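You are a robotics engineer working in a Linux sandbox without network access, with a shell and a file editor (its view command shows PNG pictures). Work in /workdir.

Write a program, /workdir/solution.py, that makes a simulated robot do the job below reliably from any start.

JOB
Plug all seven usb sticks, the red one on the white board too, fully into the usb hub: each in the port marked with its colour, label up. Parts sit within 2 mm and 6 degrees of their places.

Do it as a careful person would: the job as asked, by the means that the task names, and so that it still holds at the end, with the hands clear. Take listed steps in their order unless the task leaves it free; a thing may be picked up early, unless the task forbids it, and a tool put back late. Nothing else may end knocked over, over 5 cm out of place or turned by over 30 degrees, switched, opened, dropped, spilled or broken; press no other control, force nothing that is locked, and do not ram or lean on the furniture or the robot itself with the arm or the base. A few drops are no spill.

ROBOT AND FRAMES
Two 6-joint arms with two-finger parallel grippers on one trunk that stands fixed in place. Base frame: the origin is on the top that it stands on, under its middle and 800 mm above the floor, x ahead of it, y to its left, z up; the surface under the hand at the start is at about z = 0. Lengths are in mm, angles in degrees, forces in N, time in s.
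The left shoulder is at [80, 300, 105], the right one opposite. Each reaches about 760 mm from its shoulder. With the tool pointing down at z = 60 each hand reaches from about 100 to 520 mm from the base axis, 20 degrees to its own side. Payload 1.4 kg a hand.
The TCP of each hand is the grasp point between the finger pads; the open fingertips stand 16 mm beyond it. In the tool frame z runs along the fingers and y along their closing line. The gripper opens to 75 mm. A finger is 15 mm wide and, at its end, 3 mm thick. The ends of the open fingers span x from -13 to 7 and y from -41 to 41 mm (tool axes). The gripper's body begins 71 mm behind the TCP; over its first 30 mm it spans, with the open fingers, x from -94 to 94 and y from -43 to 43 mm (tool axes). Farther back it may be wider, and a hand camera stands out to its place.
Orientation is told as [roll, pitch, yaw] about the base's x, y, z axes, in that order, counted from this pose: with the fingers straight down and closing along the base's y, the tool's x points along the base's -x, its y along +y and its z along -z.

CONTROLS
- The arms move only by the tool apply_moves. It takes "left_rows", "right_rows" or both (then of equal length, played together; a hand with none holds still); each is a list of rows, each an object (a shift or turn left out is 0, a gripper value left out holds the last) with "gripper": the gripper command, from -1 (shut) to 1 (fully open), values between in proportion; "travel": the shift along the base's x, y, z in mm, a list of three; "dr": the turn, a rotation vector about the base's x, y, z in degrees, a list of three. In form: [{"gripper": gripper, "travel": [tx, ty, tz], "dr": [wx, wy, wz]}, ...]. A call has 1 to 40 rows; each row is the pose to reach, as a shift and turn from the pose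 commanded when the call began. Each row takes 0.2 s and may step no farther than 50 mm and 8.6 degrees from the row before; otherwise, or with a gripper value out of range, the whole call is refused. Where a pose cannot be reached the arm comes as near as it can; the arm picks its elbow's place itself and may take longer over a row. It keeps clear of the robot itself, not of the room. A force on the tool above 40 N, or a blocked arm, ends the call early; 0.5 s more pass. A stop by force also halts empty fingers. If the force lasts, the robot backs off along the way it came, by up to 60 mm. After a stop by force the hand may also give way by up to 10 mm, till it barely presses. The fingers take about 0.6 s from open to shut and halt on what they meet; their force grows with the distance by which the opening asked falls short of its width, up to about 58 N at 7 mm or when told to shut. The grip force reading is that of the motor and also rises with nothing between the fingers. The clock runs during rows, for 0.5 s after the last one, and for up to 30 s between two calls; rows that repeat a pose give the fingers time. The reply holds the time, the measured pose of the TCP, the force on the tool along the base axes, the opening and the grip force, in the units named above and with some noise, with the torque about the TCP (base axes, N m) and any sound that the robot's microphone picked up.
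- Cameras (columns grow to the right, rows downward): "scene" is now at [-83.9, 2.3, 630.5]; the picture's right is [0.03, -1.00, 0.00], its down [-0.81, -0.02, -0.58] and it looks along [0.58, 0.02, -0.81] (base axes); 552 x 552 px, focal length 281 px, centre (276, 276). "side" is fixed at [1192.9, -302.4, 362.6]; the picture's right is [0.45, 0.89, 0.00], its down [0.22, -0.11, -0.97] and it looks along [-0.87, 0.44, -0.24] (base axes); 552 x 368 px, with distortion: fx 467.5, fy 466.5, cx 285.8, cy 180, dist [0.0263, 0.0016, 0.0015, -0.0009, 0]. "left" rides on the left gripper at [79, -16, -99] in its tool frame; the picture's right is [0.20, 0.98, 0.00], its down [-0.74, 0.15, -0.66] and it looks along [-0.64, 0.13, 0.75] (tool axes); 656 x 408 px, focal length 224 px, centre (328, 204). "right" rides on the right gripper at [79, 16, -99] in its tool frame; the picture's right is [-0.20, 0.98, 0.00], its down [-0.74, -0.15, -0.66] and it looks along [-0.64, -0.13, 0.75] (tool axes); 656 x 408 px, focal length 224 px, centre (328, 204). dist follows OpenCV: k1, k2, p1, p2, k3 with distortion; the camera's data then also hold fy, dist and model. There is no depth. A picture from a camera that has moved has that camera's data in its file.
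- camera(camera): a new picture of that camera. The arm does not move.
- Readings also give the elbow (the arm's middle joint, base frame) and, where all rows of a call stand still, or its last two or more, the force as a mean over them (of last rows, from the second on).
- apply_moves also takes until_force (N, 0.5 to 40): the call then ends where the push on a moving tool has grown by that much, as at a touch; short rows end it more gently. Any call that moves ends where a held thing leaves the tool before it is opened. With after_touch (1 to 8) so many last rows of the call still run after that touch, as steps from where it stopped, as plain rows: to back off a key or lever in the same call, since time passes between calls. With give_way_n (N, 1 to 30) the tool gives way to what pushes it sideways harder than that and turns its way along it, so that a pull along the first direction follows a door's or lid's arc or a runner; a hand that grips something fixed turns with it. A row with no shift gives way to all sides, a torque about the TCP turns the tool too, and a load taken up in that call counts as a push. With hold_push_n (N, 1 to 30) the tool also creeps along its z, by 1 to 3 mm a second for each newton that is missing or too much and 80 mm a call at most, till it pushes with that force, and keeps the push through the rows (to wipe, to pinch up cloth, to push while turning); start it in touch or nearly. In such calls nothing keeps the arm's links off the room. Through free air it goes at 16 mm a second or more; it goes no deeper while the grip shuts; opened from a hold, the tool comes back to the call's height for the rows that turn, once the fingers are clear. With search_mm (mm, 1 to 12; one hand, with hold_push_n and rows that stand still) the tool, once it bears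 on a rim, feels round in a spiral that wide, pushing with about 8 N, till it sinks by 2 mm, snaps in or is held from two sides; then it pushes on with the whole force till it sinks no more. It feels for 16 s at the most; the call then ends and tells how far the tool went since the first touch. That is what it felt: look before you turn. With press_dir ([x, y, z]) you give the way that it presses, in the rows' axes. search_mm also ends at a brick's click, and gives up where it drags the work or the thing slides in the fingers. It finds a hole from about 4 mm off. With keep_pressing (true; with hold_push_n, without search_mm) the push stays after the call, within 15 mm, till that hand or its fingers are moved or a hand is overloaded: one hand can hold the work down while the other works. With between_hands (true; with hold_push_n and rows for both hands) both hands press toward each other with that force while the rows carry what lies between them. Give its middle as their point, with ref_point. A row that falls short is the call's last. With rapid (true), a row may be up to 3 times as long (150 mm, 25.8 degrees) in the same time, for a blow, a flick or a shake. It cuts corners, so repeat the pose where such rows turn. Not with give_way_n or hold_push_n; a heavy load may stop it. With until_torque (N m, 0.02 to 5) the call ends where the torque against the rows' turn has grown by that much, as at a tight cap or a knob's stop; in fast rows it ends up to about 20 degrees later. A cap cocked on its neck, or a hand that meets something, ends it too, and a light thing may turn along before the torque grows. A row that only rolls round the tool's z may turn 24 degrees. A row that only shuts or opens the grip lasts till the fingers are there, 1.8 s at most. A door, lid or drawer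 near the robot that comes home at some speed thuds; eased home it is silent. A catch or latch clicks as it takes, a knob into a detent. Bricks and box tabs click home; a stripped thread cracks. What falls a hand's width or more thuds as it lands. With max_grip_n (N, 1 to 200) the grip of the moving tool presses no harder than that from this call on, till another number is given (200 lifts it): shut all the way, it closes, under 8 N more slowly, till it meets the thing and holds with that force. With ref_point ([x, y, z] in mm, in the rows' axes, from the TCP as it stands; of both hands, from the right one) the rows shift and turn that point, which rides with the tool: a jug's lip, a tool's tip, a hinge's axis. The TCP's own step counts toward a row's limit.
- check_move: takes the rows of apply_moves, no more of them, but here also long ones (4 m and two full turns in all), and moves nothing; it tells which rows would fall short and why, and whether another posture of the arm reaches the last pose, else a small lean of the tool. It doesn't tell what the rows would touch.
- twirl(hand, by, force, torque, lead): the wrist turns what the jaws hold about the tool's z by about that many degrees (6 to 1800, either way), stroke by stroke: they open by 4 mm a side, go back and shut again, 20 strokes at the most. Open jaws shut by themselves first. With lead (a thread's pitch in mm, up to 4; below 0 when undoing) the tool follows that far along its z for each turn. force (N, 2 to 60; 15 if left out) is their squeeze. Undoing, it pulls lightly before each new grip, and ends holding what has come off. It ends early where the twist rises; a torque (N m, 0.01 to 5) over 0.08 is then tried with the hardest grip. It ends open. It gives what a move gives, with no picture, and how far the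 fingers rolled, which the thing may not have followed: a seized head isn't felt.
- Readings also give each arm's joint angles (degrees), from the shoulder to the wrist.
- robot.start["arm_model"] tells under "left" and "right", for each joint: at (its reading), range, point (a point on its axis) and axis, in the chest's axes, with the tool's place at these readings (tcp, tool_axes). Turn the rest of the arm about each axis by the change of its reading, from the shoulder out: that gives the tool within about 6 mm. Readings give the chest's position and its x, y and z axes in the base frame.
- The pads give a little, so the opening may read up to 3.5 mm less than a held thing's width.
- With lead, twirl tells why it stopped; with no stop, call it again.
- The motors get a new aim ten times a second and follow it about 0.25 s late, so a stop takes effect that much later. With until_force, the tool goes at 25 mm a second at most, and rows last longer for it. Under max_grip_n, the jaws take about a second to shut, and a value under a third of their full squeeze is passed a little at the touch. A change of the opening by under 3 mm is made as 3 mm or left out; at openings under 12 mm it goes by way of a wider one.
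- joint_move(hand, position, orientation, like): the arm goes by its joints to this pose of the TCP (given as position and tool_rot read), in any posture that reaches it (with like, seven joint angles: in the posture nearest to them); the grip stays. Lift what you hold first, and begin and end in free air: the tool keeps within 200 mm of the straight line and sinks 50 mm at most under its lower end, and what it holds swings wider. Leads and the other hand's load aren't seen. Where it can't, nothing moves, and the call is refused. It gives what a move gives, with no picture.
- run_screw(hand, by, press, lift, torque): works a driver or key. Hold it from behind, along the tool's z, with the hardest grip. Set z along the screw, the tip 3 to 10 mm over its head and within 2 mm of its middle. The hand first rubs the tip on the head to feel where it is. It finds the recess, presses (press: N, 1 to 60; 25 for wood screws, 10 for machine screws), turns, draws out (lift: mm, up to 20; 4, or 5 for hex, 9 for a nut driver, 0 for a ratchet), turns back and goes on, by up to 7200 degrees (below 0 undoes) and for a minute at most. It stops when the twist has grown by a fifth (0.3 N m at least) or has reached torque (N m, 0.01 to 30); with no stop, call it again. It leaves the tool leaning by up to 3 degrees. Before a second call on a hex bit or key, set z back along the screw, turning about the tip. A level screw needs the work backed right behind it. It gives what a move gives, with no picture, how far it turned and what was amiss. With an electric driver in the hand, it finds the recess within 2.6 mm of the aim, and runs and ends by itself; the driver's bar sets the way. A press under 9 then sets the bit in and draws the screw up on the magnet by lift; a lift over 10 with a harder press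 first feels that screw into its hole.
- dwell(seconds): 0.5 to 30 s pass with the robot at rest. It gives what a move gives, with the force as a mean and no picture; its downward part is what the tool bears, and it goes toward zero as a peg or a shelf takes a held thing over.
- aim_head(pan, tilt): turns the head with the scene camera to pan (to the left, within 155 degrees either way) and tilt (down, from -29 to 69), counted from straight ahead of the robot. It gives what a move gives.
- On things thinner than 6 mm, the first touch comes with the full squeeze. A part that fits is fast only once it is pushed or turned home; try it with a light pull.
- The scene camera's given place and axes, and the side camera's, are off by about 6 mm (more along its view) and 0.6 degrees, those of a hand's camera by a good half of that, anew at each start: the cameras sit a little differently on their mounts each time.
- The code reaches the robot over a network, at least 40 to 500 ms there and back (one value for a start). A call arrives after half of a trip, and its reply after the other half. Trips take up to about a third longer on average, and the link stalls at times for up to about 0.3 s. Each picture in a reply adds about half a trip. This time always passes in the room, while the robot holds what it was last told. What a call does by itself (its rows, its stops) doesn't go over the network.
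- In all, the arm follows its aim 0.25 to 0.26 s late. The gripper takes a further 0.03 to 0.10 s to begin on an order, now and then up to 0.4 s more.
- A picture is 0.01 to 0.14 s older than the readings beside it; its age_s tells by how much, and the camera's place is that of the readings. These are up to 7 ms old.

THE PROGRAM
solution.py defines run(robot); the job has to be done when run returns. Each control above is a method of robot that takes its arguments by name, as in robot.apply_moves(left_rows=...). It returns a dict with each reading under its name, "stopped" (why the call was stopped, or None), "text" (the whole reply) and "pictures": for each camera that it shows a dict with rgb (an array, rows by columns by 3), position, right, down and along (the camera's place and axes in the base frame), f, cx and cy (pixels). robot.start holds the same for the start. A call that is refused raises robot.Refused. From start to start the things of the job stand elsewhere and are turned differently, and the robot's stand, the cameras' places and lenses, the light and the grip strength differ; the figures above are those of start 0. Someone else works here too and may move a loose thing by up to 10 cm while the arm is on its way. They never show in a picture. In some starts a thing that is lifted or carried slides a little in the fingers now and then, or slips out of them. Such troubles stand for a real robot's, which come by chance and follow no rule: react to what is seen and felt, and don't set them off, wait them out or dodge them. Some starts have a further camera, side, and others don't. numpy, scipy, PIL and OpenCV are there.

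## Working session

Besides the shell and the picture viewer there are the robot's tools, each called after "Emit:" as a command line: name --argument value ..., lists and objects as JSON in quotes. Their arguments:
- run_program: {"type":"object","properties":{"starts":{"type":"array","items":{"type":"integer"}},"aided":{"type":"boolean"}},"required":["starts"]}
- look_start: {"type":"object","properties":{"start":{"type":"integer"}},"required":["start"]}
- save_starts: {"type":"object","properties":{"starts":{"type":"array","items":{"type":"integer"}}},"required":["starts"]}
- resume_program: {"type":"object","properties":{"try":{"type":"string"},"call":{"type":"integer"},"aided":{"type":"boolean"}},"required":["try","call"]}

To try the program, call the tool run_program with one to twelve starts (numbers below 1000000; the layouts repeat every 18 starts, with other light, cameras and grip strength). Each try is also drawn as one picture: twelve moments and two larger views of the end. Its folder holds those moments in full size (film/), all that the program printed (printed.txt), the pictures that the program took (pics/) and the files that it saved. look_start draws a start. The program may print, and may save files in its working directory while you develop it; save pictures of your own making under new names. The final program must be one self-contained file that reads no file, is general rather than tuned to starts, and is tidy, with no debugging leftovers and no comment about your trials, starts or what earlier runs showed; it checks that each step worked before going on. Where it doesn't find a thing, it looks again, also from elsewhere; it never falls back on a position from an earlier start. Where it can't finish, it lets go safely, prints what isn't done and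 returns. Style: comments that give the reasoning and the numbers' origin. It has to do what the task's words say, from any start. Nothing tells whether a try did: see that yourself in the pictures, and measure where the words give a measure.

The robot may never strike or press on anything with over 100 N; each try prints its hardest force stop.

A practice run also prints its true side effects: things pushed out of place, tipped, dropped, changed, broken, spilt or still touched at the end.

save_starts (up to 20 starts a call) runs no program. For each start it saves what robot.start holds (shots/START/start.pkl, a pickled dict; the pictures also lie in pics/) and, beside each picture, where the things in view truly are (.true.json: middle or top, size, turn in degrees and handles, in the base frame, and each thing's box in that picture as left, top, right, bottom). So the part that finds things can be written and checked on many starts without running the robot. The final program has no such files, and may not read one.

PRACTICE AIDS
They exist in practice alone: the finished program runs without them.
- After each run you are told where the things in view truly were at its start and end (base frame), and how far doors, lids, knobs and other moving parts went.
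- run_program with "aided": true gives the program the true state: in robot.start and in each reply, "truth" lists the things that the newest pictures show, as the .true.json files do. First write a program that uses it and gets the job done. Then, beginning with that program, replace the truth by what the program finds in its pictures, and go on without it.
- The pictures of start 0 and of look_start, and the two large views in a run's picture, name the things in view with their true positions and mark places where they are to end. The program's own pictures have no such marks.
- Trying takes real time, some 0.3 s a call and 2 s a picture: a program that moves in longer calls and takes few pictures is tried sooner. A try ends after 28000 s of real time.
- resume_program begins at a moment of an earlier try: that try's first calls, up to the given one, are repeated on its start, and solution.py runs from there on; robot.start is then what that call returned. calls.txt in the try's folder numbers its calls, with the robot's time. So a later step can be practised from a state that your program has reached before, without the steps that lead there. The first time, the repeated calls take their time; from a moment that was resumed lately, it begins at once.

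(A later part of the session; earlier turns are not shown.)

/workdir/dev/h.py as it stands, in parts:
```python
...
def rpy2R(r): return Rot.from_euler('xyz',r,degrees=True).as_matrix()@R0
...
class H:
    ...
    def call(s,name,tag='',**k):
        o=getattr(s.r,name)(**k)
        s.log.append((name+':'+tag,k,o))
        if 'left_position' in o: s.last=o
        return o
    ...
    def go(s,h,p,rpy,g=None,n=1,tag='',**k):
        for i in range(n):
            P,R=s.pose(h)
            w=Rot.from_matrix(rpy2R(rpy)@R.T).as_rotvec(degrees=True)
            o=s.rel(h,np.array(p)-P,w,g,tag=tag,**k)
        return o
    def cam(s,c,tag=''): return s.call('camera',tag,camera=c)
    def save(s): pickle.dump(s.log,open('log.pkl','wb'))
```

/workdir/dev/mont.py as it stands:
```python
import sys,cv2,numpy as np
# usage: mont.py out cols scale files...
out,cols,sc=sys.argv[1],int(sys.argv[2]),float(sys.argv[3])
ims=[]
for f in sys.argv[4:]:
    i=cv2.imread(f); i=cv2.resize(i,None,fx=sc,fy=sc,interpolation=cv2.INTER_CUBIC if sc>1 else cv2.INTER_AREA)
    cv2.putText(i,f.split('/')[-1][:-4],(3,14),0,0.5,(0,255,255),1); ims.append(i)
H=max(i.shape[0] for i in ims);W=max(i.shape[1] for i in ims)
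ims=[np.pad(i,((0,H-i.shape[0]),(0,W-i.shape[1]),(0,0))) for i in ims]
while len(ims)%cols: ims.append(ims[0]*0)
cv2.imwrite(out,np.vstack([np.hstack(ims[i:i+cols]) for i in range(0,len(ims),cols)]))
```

View /tmp/a.png

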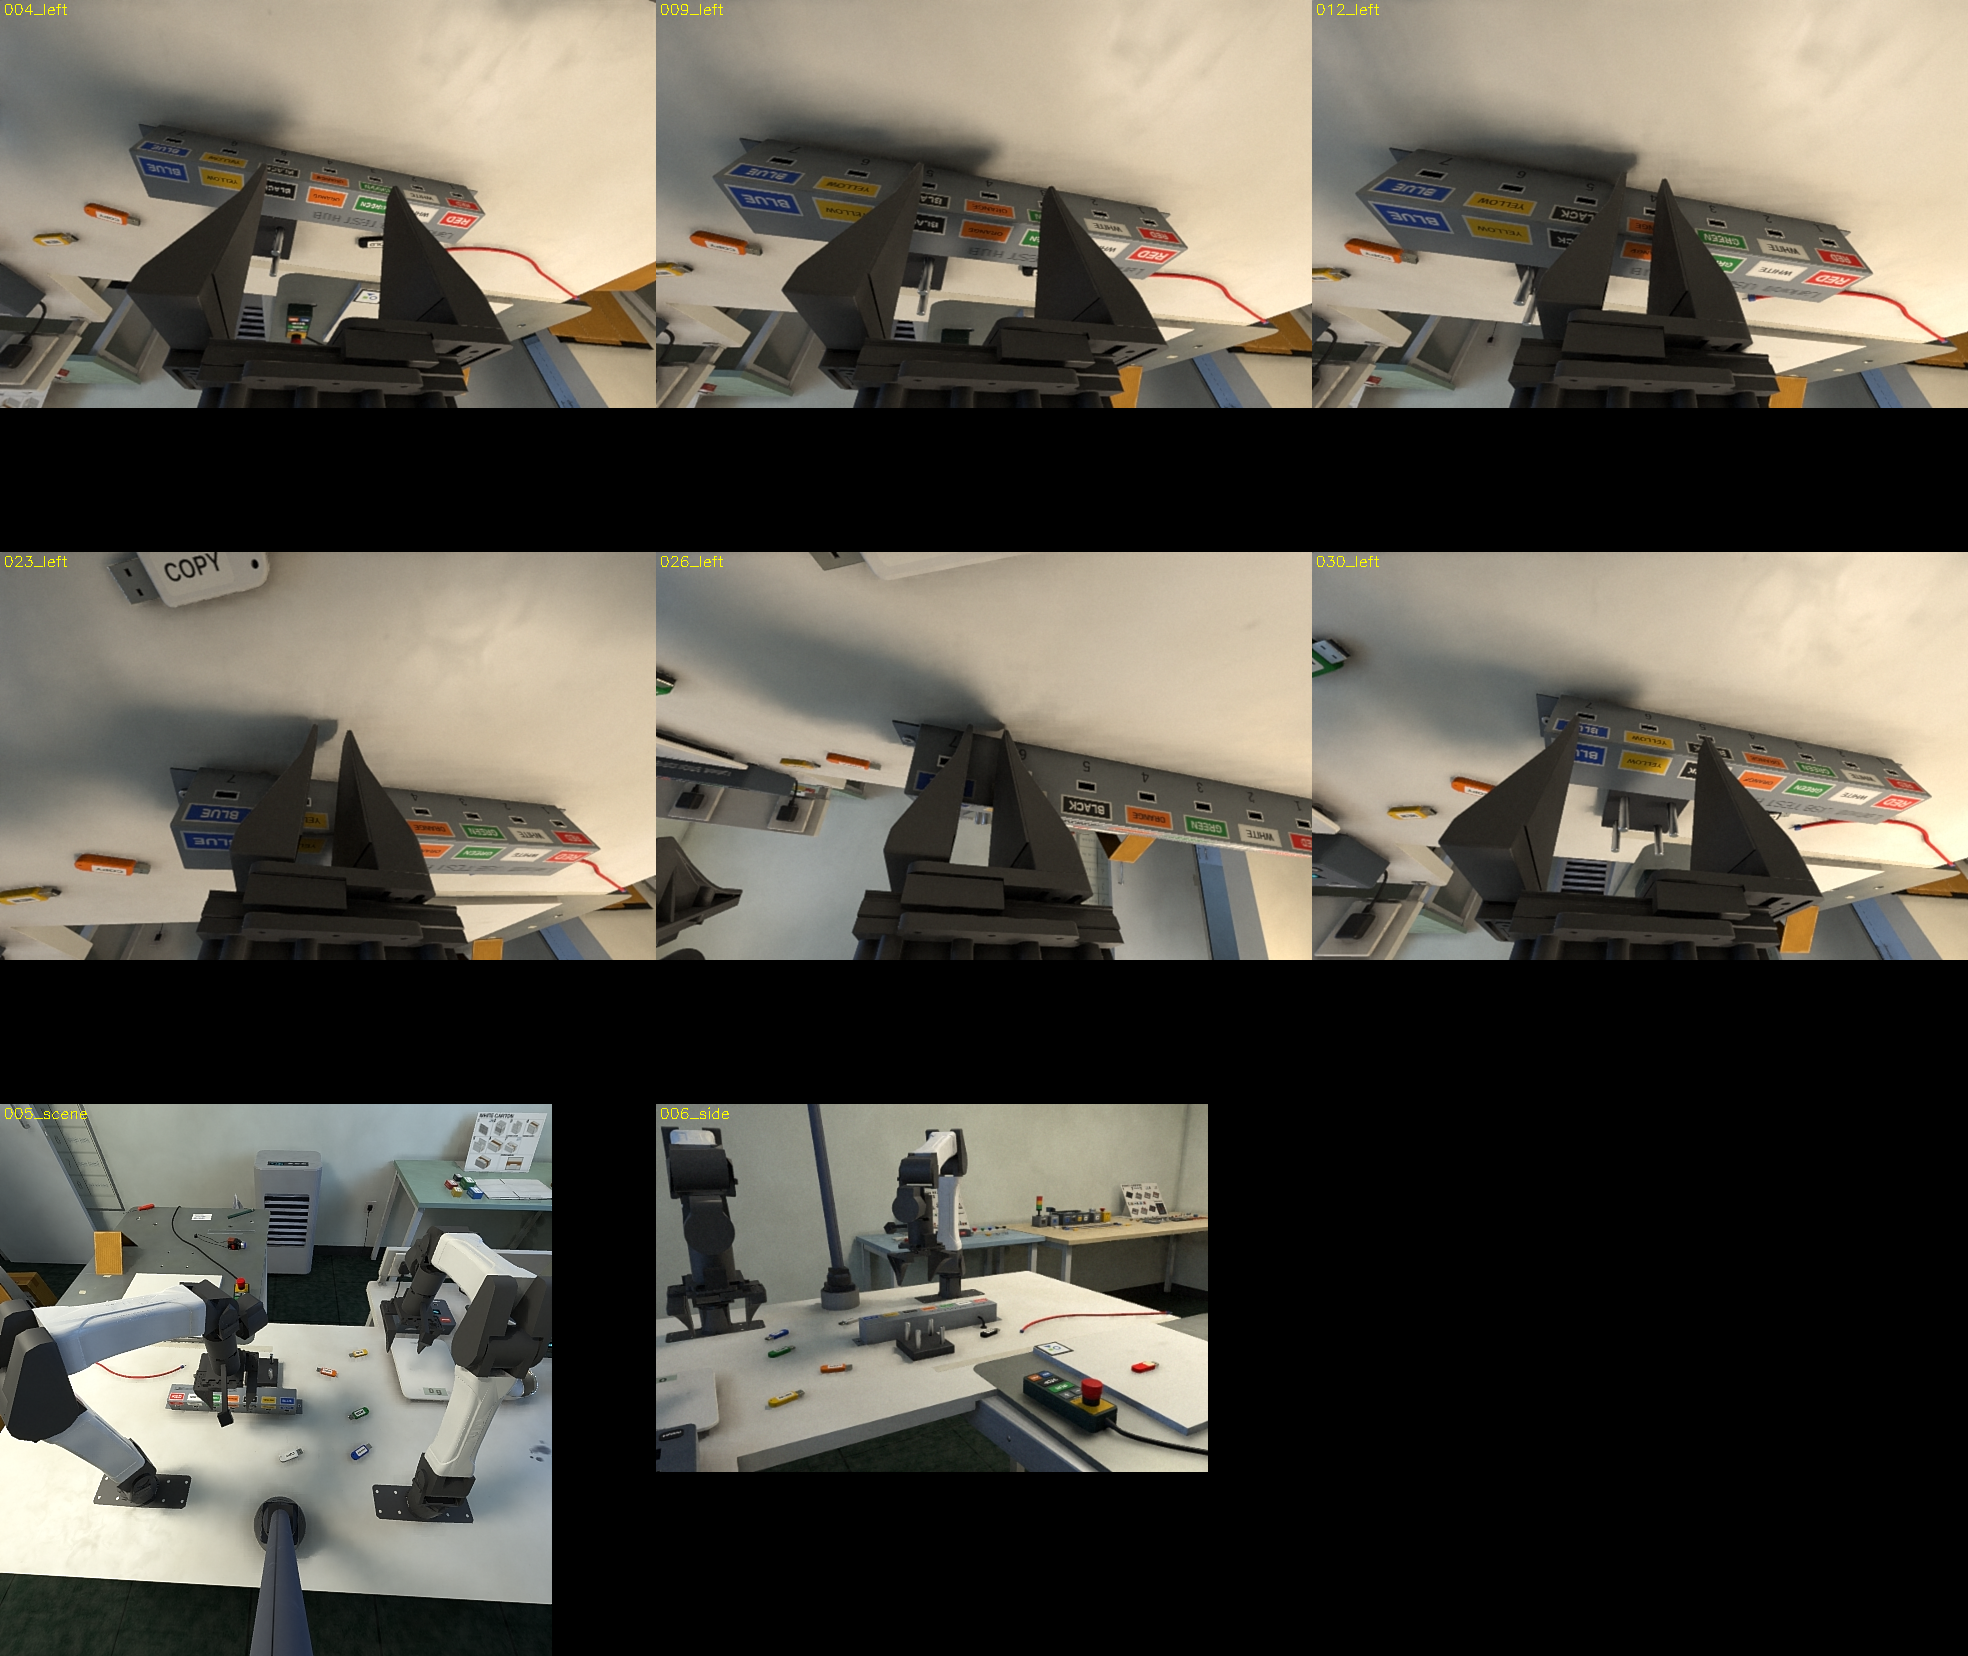

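```bash
cd /workdir; cat dev/h.py > solution.py; cat >> solution.py <<'E'
def run(robot):
    h=H(robot)
    try:
        # left gripper seen from the side by the right hand's camera
        h.go('left',[300,60,200],[0,0,0],g=-0.45,n=2)
        h.go('right',[300,-200,200],[0,0,0])
        h.go('right',[300,-130,240],[40,0,0])
        h.go('right',[300,-130,240],[0,0,0])
        h.go('right',[380,-100,160],[0,0,90],n=2); h.cam('right','s1')
        h.go('right',[380,-100,180],[0,-30,90],n=2); h.cam('right','s2')
        h.go('right',[330,-70,170],[0,-40,90],n=2); h.cam('right','s3'); h.cam('side'); h.cam('scene'); h.cam('left')
        h.go('right',[330,-250,170],[0,0,0],n=1)
        # hub from many places
        k=0
        for y in (250,170,90,10):
            for (x,z,p,yw) in ((200,70,0,0),(215,60,-20,-20),(205,90,15,15)):
                if y>200: x+=25;z+=20
                h.go('left',[x,y,z+40],[0,p,yw],g=1)
                h.go('left',[x,y,z],[0,p,yw],g=1); h.cam('left','hub')
    finally:
        h.save()
E
python3 - <<'E'
import cv2,numpy as np
a=cv2.imread('/workdir/runs/002_start0/pics/012_left.png')[::-1,::-1]
b=cv2.imread('/workdir/runs/002_start0/pics/026_left.png')[::-1,::-1]
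f=lambda i:cv2.resize(i[40:290,60:620],None,fx=3,fy=3,interpolation=cv2.INTER_CUBIC)
cv2.imwrite('/tmp/a.png',np.vstack([f(a),f(b)]))
E
```

```text
(no output)
```

View /tmp/a.png

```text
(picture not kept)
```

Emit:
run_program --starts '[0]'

```text
start 0: the program ran to its end; ended at 57 s after 54 calls; force stops 0; side effects: none; picture: runs/003_start0/film.png
truly, at the start (base frame, mm): usb stick middle [679.0, 355.0, 17.0], turned -89.0 degrees; usb stick middle [152.0, -21.0, 4.0], turned 114.0 degrees; usb stick middle [270.0, -193.0, 4.0], turned -62.0 degrees; usb stick middle [402.0, -118.0, 4.0], turned -106.0 degrees; usb stick middle [378.0, 230.0, 4.0], turned -72.0 degrees; usb stick middle [476.0, -218.0, 4.0], turned -71.0 degrees; usb stick middle [169.0, -187.0, 4.0], turned 125.0 degrees; crimp pin middle [404.0, 294.0, 3.0], turned -59.0 degrees; bench scale middle [425.0, -400.0, 9.0], turned -90.0 degrees; camera target plate middle [533.0, 275.0, 14.0], turned -91.0 degrees; bench scale tare button middle [339.0, -455.0, 19.0], slid to -0.0 (shut 0.0, open 2.0); copier power key middle [590.0, -366.0, 46.0], slid to -0.0 (shut 0.0, open 2.0); dowel pin middle [416.0, 91.0, 29.0], turned -90.0 degrees; dowel pin middle [364.0, 91.0, 29.0], turned -90.0 degrees; red test lead middle [395.0, 494.0, 3.0]; pin stand middle [390.0, 65.0, 9.0], turned -90.0 degrees
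truly, at the end (base frame, mm): usb stick middle [679.0, 355.0, 17.0], turned -89.0 degrees; usb stick middle [152.0, -21.0, 4.0], turned 114.0 degrees; usb stick middle [270.0, -193.0, 4.0], turned -62.0 degrees; usb stick middle [402.0, -118.0, 4.0], turned -106.0 degrees; usb stick middle [378.0, 230.0, 4.0], turned -72.0 degrees; usb stick middle [476.0, -218.0, 4.0], turned -71.0 degrees; usb stick middle [169.0, -187.0, 4.0], turned 125.0 degrees; dowel pin middle [364.0, 39.0, 29.0], turned -90.0 degrees; dowel pin middle [364.0, 91.0, 29.0], turned -90.0 degrees; pin stand middle [390.0, 65.0, 9.0], turned -90.0 degrees; dowel pin middle [416.0, 39.0, 29.0], turned -90.0 degrees; dowel pin middle [416.0, 91.0, 29.0], turned -90.0 degrees; bench scale middle [425.0, -400.0, 9.0], turned -90.0 degrees; bench scale tare button middle [339.0, -455.0, 19.0], slid to -0.0 (shut 0.0, open 2.0); copier power key middle [590.0, -366.0, 46.0], slid to -0.0 (shut 0.0, open 2.0); copier erase key middle [590.0, -490.0, 46.0], slid to -0.0 (shut 0.0, open 2.0)
truly, parts that move: bench scale tare button slides from 0 (shut) to 2 (open) mm: -0 at the start, -0 to -0 on the way, -0 at the end; copier power key slides from 0 (shut) to 2 (open) mm: -0 at the start, -0 to -0 on the way, -0 at the end; pendant reverse key slides from 0 (shut) to 2 (open) mm: -0 at the start, -0 to -0 on the way, -0 at the end; pendant power key slides from 0 (shut) to 2 (open) mm: -0 at the start, -0 to -0 on the way, -0 at the end; copier copy key slides from 0 (shut) to 2 (open) mm: -0 at the start, -0 to -0 on the way, -0 at the end; copier erase key slides from 0 (shut) to 2 (open) mm: -0 at the start, -0 to -0 on the way, -0 at the end
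0] w 74.9 0.1 q [6.1, 0.4, 0.0, 111.6, 81.7, 84.5, 20.5] None []
 left t 30.2 [198.9, 167.9, 109.3] [-0.3, 0.5, 0.0] F [1.7, -0.8, 2.0] w 74.9 0.0 q [35.4, -9.8, 0.0, 117.3, 72.8, 89.4, 35.4] None []
 left t 31.3 [200.4, 170.3, 71.6] [-0.3, 0.2, 0.3] F [0.3, -0.7, 0.6] w 74.9 0.0 q [34.8, -9.0, 0.0, 125.1, 63.8, 89.7, 35.1] None []
 left t 33.3 [216.6, 170.1, 98.3] [0.3, -20.1, -19.8] F [-0.2, -1.2, -0.4] w 74.9 0.1 q [41.5, -23.9, 0.0, 129.2, 56.1, 97.6, 20.6] None []
 left t 34.3 [214.5, 171.7, 59.6] [0.3, -20.3, -20.2] F [0.0, -1.3, 1.9] w 74.9 0.1 q [41.6, -23.7, 0.0, 137.9, 46.9, 97.5, 20.2] None []
 left t 36.8 [204.5, 168.7, 129.1] [0.0, 14.7, 14.5] F [-0.2, -0.1, -2.2] w 74.9 0.0 q [25.9, -1.2, 0.0, 109.0, 83.5, 80.5, 39.5] None []
 left t 37.9 [207.0, 170.2, 92.4] [-0.2, 15.2, 15.4] F [0.2, 0.0, 1.0] w 74.9 0.0 q [24.9, 0.5, 0.0, 116.0, 75.2, 80.1, 39.3] None []
 left t 39.5 [196.5, 91.9, 108.6] [-0.1, 0.6, 0.0] F [-2.1, 3.2, -0.9] w 74.9 0.1 q [48.8, 1.2, 0.0, 107.2, 71.9, 89.5, 48.8] None []
 left t 40.5 [202.0, 86.9, 72.2] [-0.2, -0.2, 0.1] F [0.4, 0.1, 1.3] w 74.9 0.0 q [48.9, 3.4, 0.0, 113.2, 63.1, 90.0, 49.0] None []
 left t 42.4 [213.8, 90.8, 97.3] [0.4, -19.9, -19.9] F [-0.9, 2.7, -1.1] w 74.9 0.1 q [55.9, -9.5, 0.0, 119.1, 54.3, 101.9, 34.4] None []
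 left t 43.6 [215.3, 90.7, 61.9] [0.0, -20.4, -19.8] F [0.9, -3.1, 1.9] w 74.9 0.1 q [55.6, -8.5, 0.0, 126.5, 45.1, 101.8, 34.0] None []
 left t 46.1 [205.6, 90.9, 128.3] [-0.4, 14.5, 14.4] F [-1.7, 0.6, -1.5] w 74.9 0.0 q [39.5, 7.2, 0.0, 100.1, 81.1, 78.1, 53.1] None []
 left t 47.2 [204.3, 89.6, 92.5] [0.1, 15.3, 14.9] F [-0.7, -0.2, 1.1] w 74.9 0.1 q [39.6, 8.8, 0.0, 106.8, 73.5, 77.6, 53.5] None []
 left t 48.8 [201.3, 9.4, 108.7] [-0.7, 0.5, 0.4] F [-1.5, 2.7, -1.0] w 74.9 0.1 q [57.1, 15.6, 0.0, 90.6, 73.5, 89.2, 57.5] None []
 left t 49.9 [200.2, 9.7, 71.0] [0.2, -0.1, 0.2] F [-1.8, 2.8, -0.9] w 74.9 0.0 q [57.7, 16.7, 0.0, 97.6, 65.7, 90.1, 57.8] None []
 left t 51.7 [213.8, 10.4, 97.3] [0.5, -19.8, -20.0] F [1.9, -1.5, 0.6] w 74.9 0.1 q [64.0, 6.2, 0.0, 103.6, 55.9, 104.0, 42.4] None []
 left t 52.8 [215.2, 9.4, 62.2] [-0.3, -20.6, -19.9] F [-0.8, 0.7, 0.2] w 74.9 0.1 q [63.9, 7.0, 0.0, 111.0, 46.7, 103.9, 42.0] None []
 left t 55.4 [205.8, 10.6, 128.8] [-0.4, 14.7, 14.1] F [2.6, -2.8, 1.0] w 74.9 0.1 q [49.6, 19.3, 0.0, 84.9, 82.0, 76.6, 63.0] None []
 left t 56.5 [204.3, 10.1, 92.7] [0.3, 15.3, 14.9] F [2.0, -2.6, 1.8] w 74.9 0.1 q [49.7, 20.3, 0.0, 92.0, 74.6, 76.4, 63.7] None []
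```

```bash
cd /workdir; ls runs/003_start0/pics | grep png | tr '\n' ' '; head -n 16 runs/003_start0/printed.txt | cut -c1-130; cd runs/003_start0/pics; python3 - <<'E'
import cv2,glob,numpy as np
fs=sorted(glob.glob('*_right.png'))[1:]
ims=[cv2.resize(cv2.imread(f)[::-1,::-1],None,fx=1.5,fy=1.5,interpolation=cv2.INTER_CUBIC) for f in fs]
s=cv2.imread(sorted(glob.glob('*_side.png'))[-1]); s=cv2.resize(s,(984,612))
cv2.imwrite('/tmp/a.png',np.vstack([np.hstack(ims[:2]),np.hstack([ims[2],s])]))
E
```

```text
000_left.png 000_right.png 000_scene.png 000_side.png 009_right.png 013_right.png 016_right.png 017_side.png 018_scene.png 019_left.png 024_left.png 027_left.png 031_left.png 034_left.png 038_left.png 041_left.png 045_left.png 048_left.png 052_left.png 055_left.png 059_left.png 062_left.png  left t 2.0 [339.6, 154.3, 161.9] [-0.4, 0.5, -0.2] F [1.6, -0.5, -0.1] w 20.3 0.0 q [24.0, 19.6, 0.0, 73.1, 87.5, 89.5, 23.8] Non
 left t 2.9 [335.9, 147.1, 163.7] [-0.4, 0.3, -0.3] F [1.6, -0.4, -0.4] w 20.3 0.0 q [25.3, 19.5, 0.0, 72.9, 87.8, 89.5, 25.0] Non
 right t 4.5 [336.4, -231.9, 170.6] [0.3, 0.0, 0.2] F [1.5, -0.2, 0.4] w 74.9 0.0 q [11.9, 13.2, 0.0, 79.4, 87.4, 89.7, 11.6] None
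 right t 5.6 [329.4, -215.5, 179.8] [6.7, 0.0, 0.0] F [1.1, -0.2, 0.2] w 74.9 0.1 q [11.7, 11.4, 0.0, 79.7, 87.5, 83.4, 11.8] None
 right t 6.4 [328.2, -213.2, 180.4] [6.7, 0.1, 0.0] F [0.9, 0.1, 0.0] w 74.9 0.1 q [12.2, 11.4, 0.0, 79.7, 87.6, 83.4, 12.2] None 
 right t 7.7 [335.5, -190.0, 176.1] [5.8, -1.3, 16.7] F [-0.8, -1.3, -0.3] w 74.9 0.0 q [18.3, 14.9, 0.0, 76.0, 87.7, 84.2, 1.6] N
 right t 8.9 [341.3, -174.5, 172.5] [4.7, -2.2, 30.1] F [-3.1, -1.6, -2.3] w 74.9 0.1 q [22.4, 17.5, 0.0, 73.2, 87.8, 85.0, -7.7] 
 right t 11.8 [378.9, -101.8, 178.9] [0.0, -29.7, 89.7] F [-2.2, -1.3, -1.8] w 74.9 0.2 q [25.9, 15.4, 0.0, 75.2, 75.3, 63.6, -60.
 right t 12.6 [380.6, -100.4, 179.7] [-0.4, -29.9, 90.1] F [-0.7, -0.5, -0.9] w 74.9 0.0 q [25.8, 15.6, 0.0, 74.8, 75.1, 63.5, -60
 right t 13.8 [333.3, -68.1, 171.2] [-0.4, -40.2, 90.8] F [3.6, 1.1, 2.2] w 74.9 0.1 q [30.1, 3.5, 0.0, 94.3, 59.3, 56.0, -53.5] N
 right t 14.7 [328.9, -70.3, 168.5] [0.5, -40.0, 89.7] F [4.2, 2.1, 2.2] w 74.9 0.2 q [30.1, 2.7, 0.0, 95.6, 59.1, 56.1, -52.8] No
 right t 19.0 [328.6, -247.5, 170.3] [-0.1, -0.4, 0.5] F [-2.2, -0.6, -2.0] w 74.9 0.0 q [9.7, 10.4, 0.0, 82.9, 86.3, 90.1, 9.2] N
 left t 20.9 [227.3, 246.4, 133.1] [-0.1, -0.2, 0.3] F [2.1, -1.9, 1.2] w 74.9 0.1 q [14.2, -12.0, 0.0, 113.4, 78.4, 90.0, 14.5] N
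 left t 21.9 [222.6, 252.0, 89.8] [0.0, -0.1, 0.3] F [2.3, -1.7, 1.2] w 74.9 0.1 q [13.0, -12.8, 0.0, 123.9, 68.8, 90.0, 13.3] Non
 left t 23.8 [239.0, 253.5, 119.2] [0.7, -19.7, -20.0] F [0.5, 0.0, -0.1] w 74.9 0.0 q [14.8, -28.5, 0.0, 127.0, 61.8, 88.9, -5.0]
 left t 25.0 [239.4, 250.0, 80.5] [-0.3, -20.2, -20.1] F [1.2, -2.0, 2.1] w 74.9 0.0 q [14.9, -28.7, 0.0, 135.9, 52.6, 88.0, -4.9]
```

View /tmp/a.png

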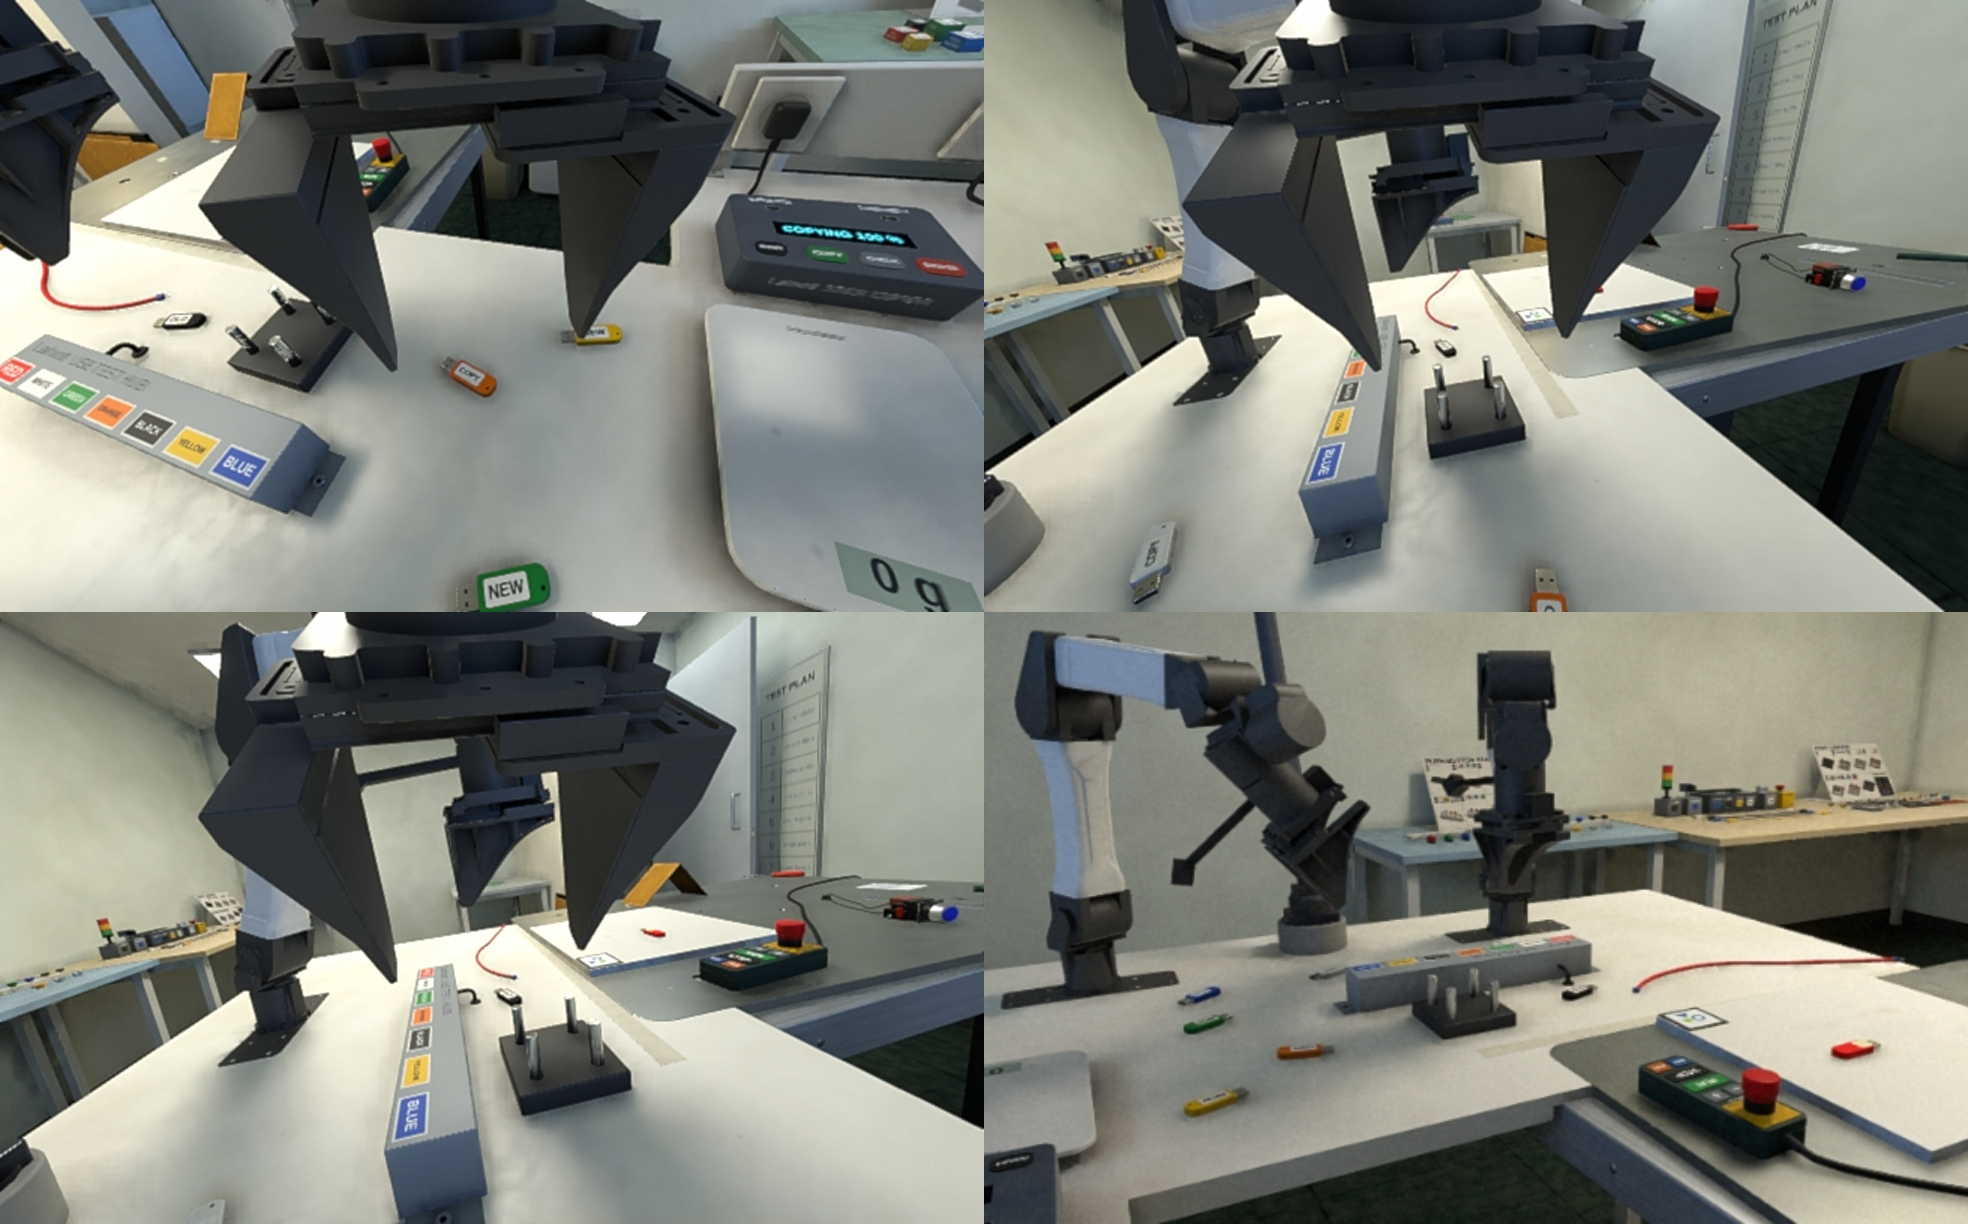

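```bash
cd /workdir
python3 - <<'E'
import pickle,cv2,numpy as np,sys
sys.path.insert(0,'dev')
from h import *
L=pickle.load(open('runs/003_start0/log.pkl','rb'))
last=None;out=[]
for n,k,o in L:
    if 'left_position' in o: last=o
    if n in('camera:s2','camera:s3'):
        p=o['pictures']['right'];P=np.array(last['left_position']);R=rpy2R(last['left_tool_rot'])
        s=0.25
        Z,X=np.meshgrid(np.arange(-130,50,s),np.arange(100,-130,-s),indexing='ij')
        W=P+np.stack([X,X*0-12,Z],-1)@R.T-p['position'];w=W@p['along']
        u=p['cx']+p['f']*(W@p['right'])/w-.5;v=p['cy']+p['f']*(W@p['down'])/w-.5
        im=cv2.remap((255*(p['rgb']/255.)**.6).astype('u1')[...,::-1].copy(),u.astype('f4'),v.astype('f4'),cv2.INTER_CUBIC)
        for z in range(-120,50,20):
            r=int((z+130)/s);cv2.line(im,(0,r),(999,r),(0,255,255),1);cv2.putText(im,str(z),(2,r-2),0,.5,(0,0,255))
        for x in range(-120,100,20):
            c=int((100-x)/s);cv2.line(im,(c,0),(c,999),(0,255,255),1);cv2.putText(im,str(x),(c+2,12),0,.5,(0,0,255))
        out.append(im)
cv2.imwrite('/tmp/a.png',np.hstack(out))
E
```

```text
(no output)
```

View /tmp/a.png

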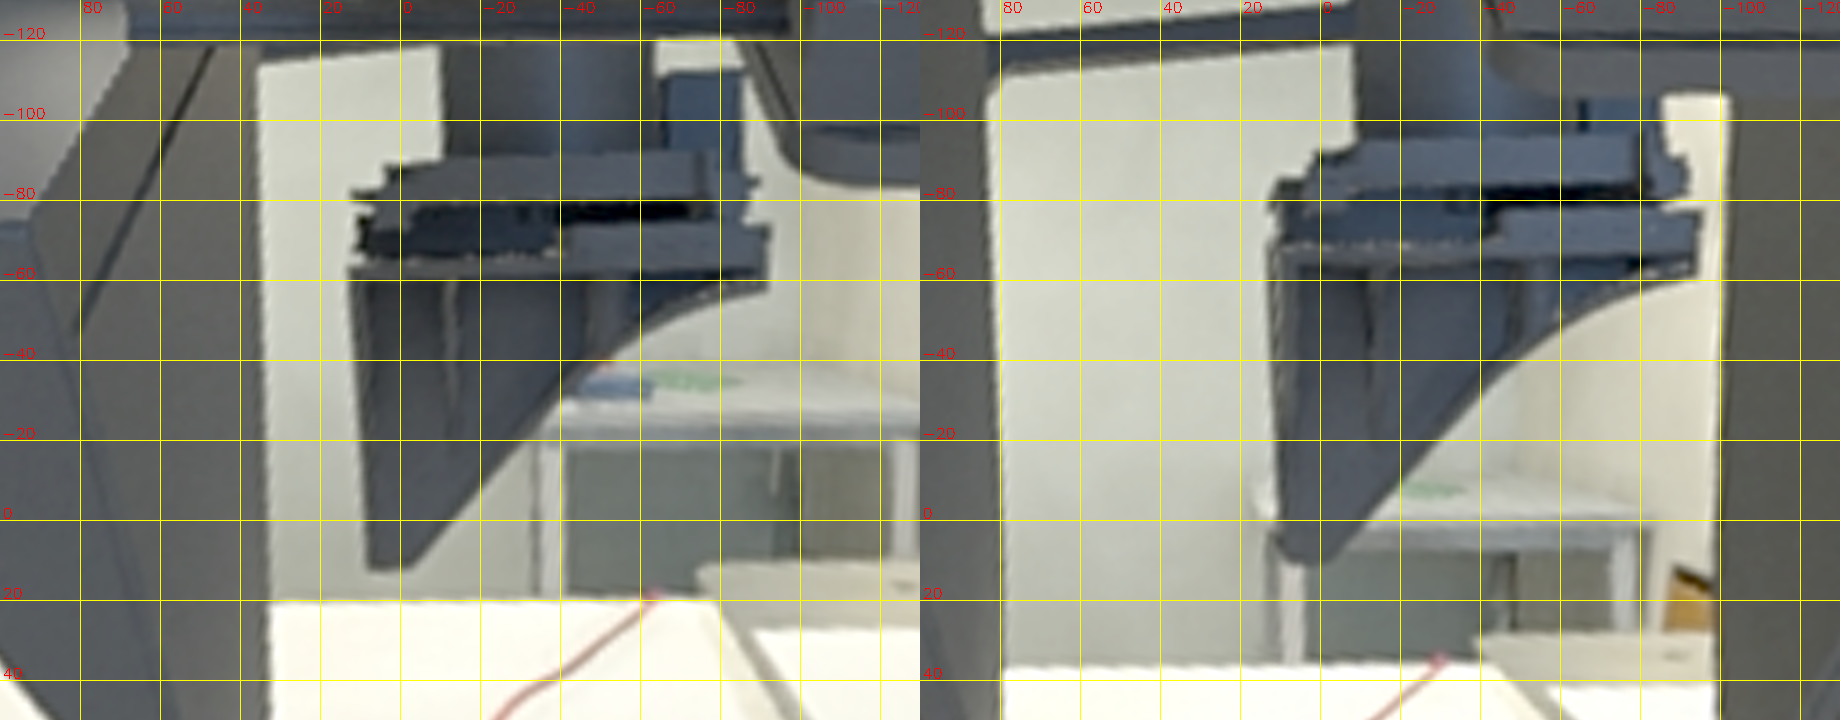

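```bash
cd /workdir
cat > dev/hub0.py <<'E'
import pickle,cv2,numpy as np,sys
sys.path.insert(0,'/workdir/dev')
from h import *
L=pickle.load(open('runs/003_start0/log.pkl','rb'))
pics=[o['pictures']['left'] for n,k,o in L if n=='camera:hub']
def rect(p,O,U,V,nu,nv,s):
    A,B=np.meshgrid(np.arange(nu)*s,np.arange(nv)*s)
    W=np.array(O)+A[...,None]*np.array(U)+B[...,None]*np.array(V)-p['position'];w=W@p['along']
    u=p['cx']+p['f']*(W@p['right'])/w-.5;v=p['cy']+p['f']*(W@p['down'])/w-.5
    return cv2.remap(p['rgb'][...,::-1].copy(),u.astype('f4'),v.astype('f4'),cv2.INTER_CUBIC)
ims=[cv2.resize(p['rgb'][::-1,::-1,::-1][60:330],None,fx=1,fy=1) for p in pics]
cv2.imwrite('/tmp/a.png',np.vstack([np.hstack(ims[i:i+3]) for i in range(0,12,3)]))
E
python3 dev/hub0.py
```

```text
(no output)
```

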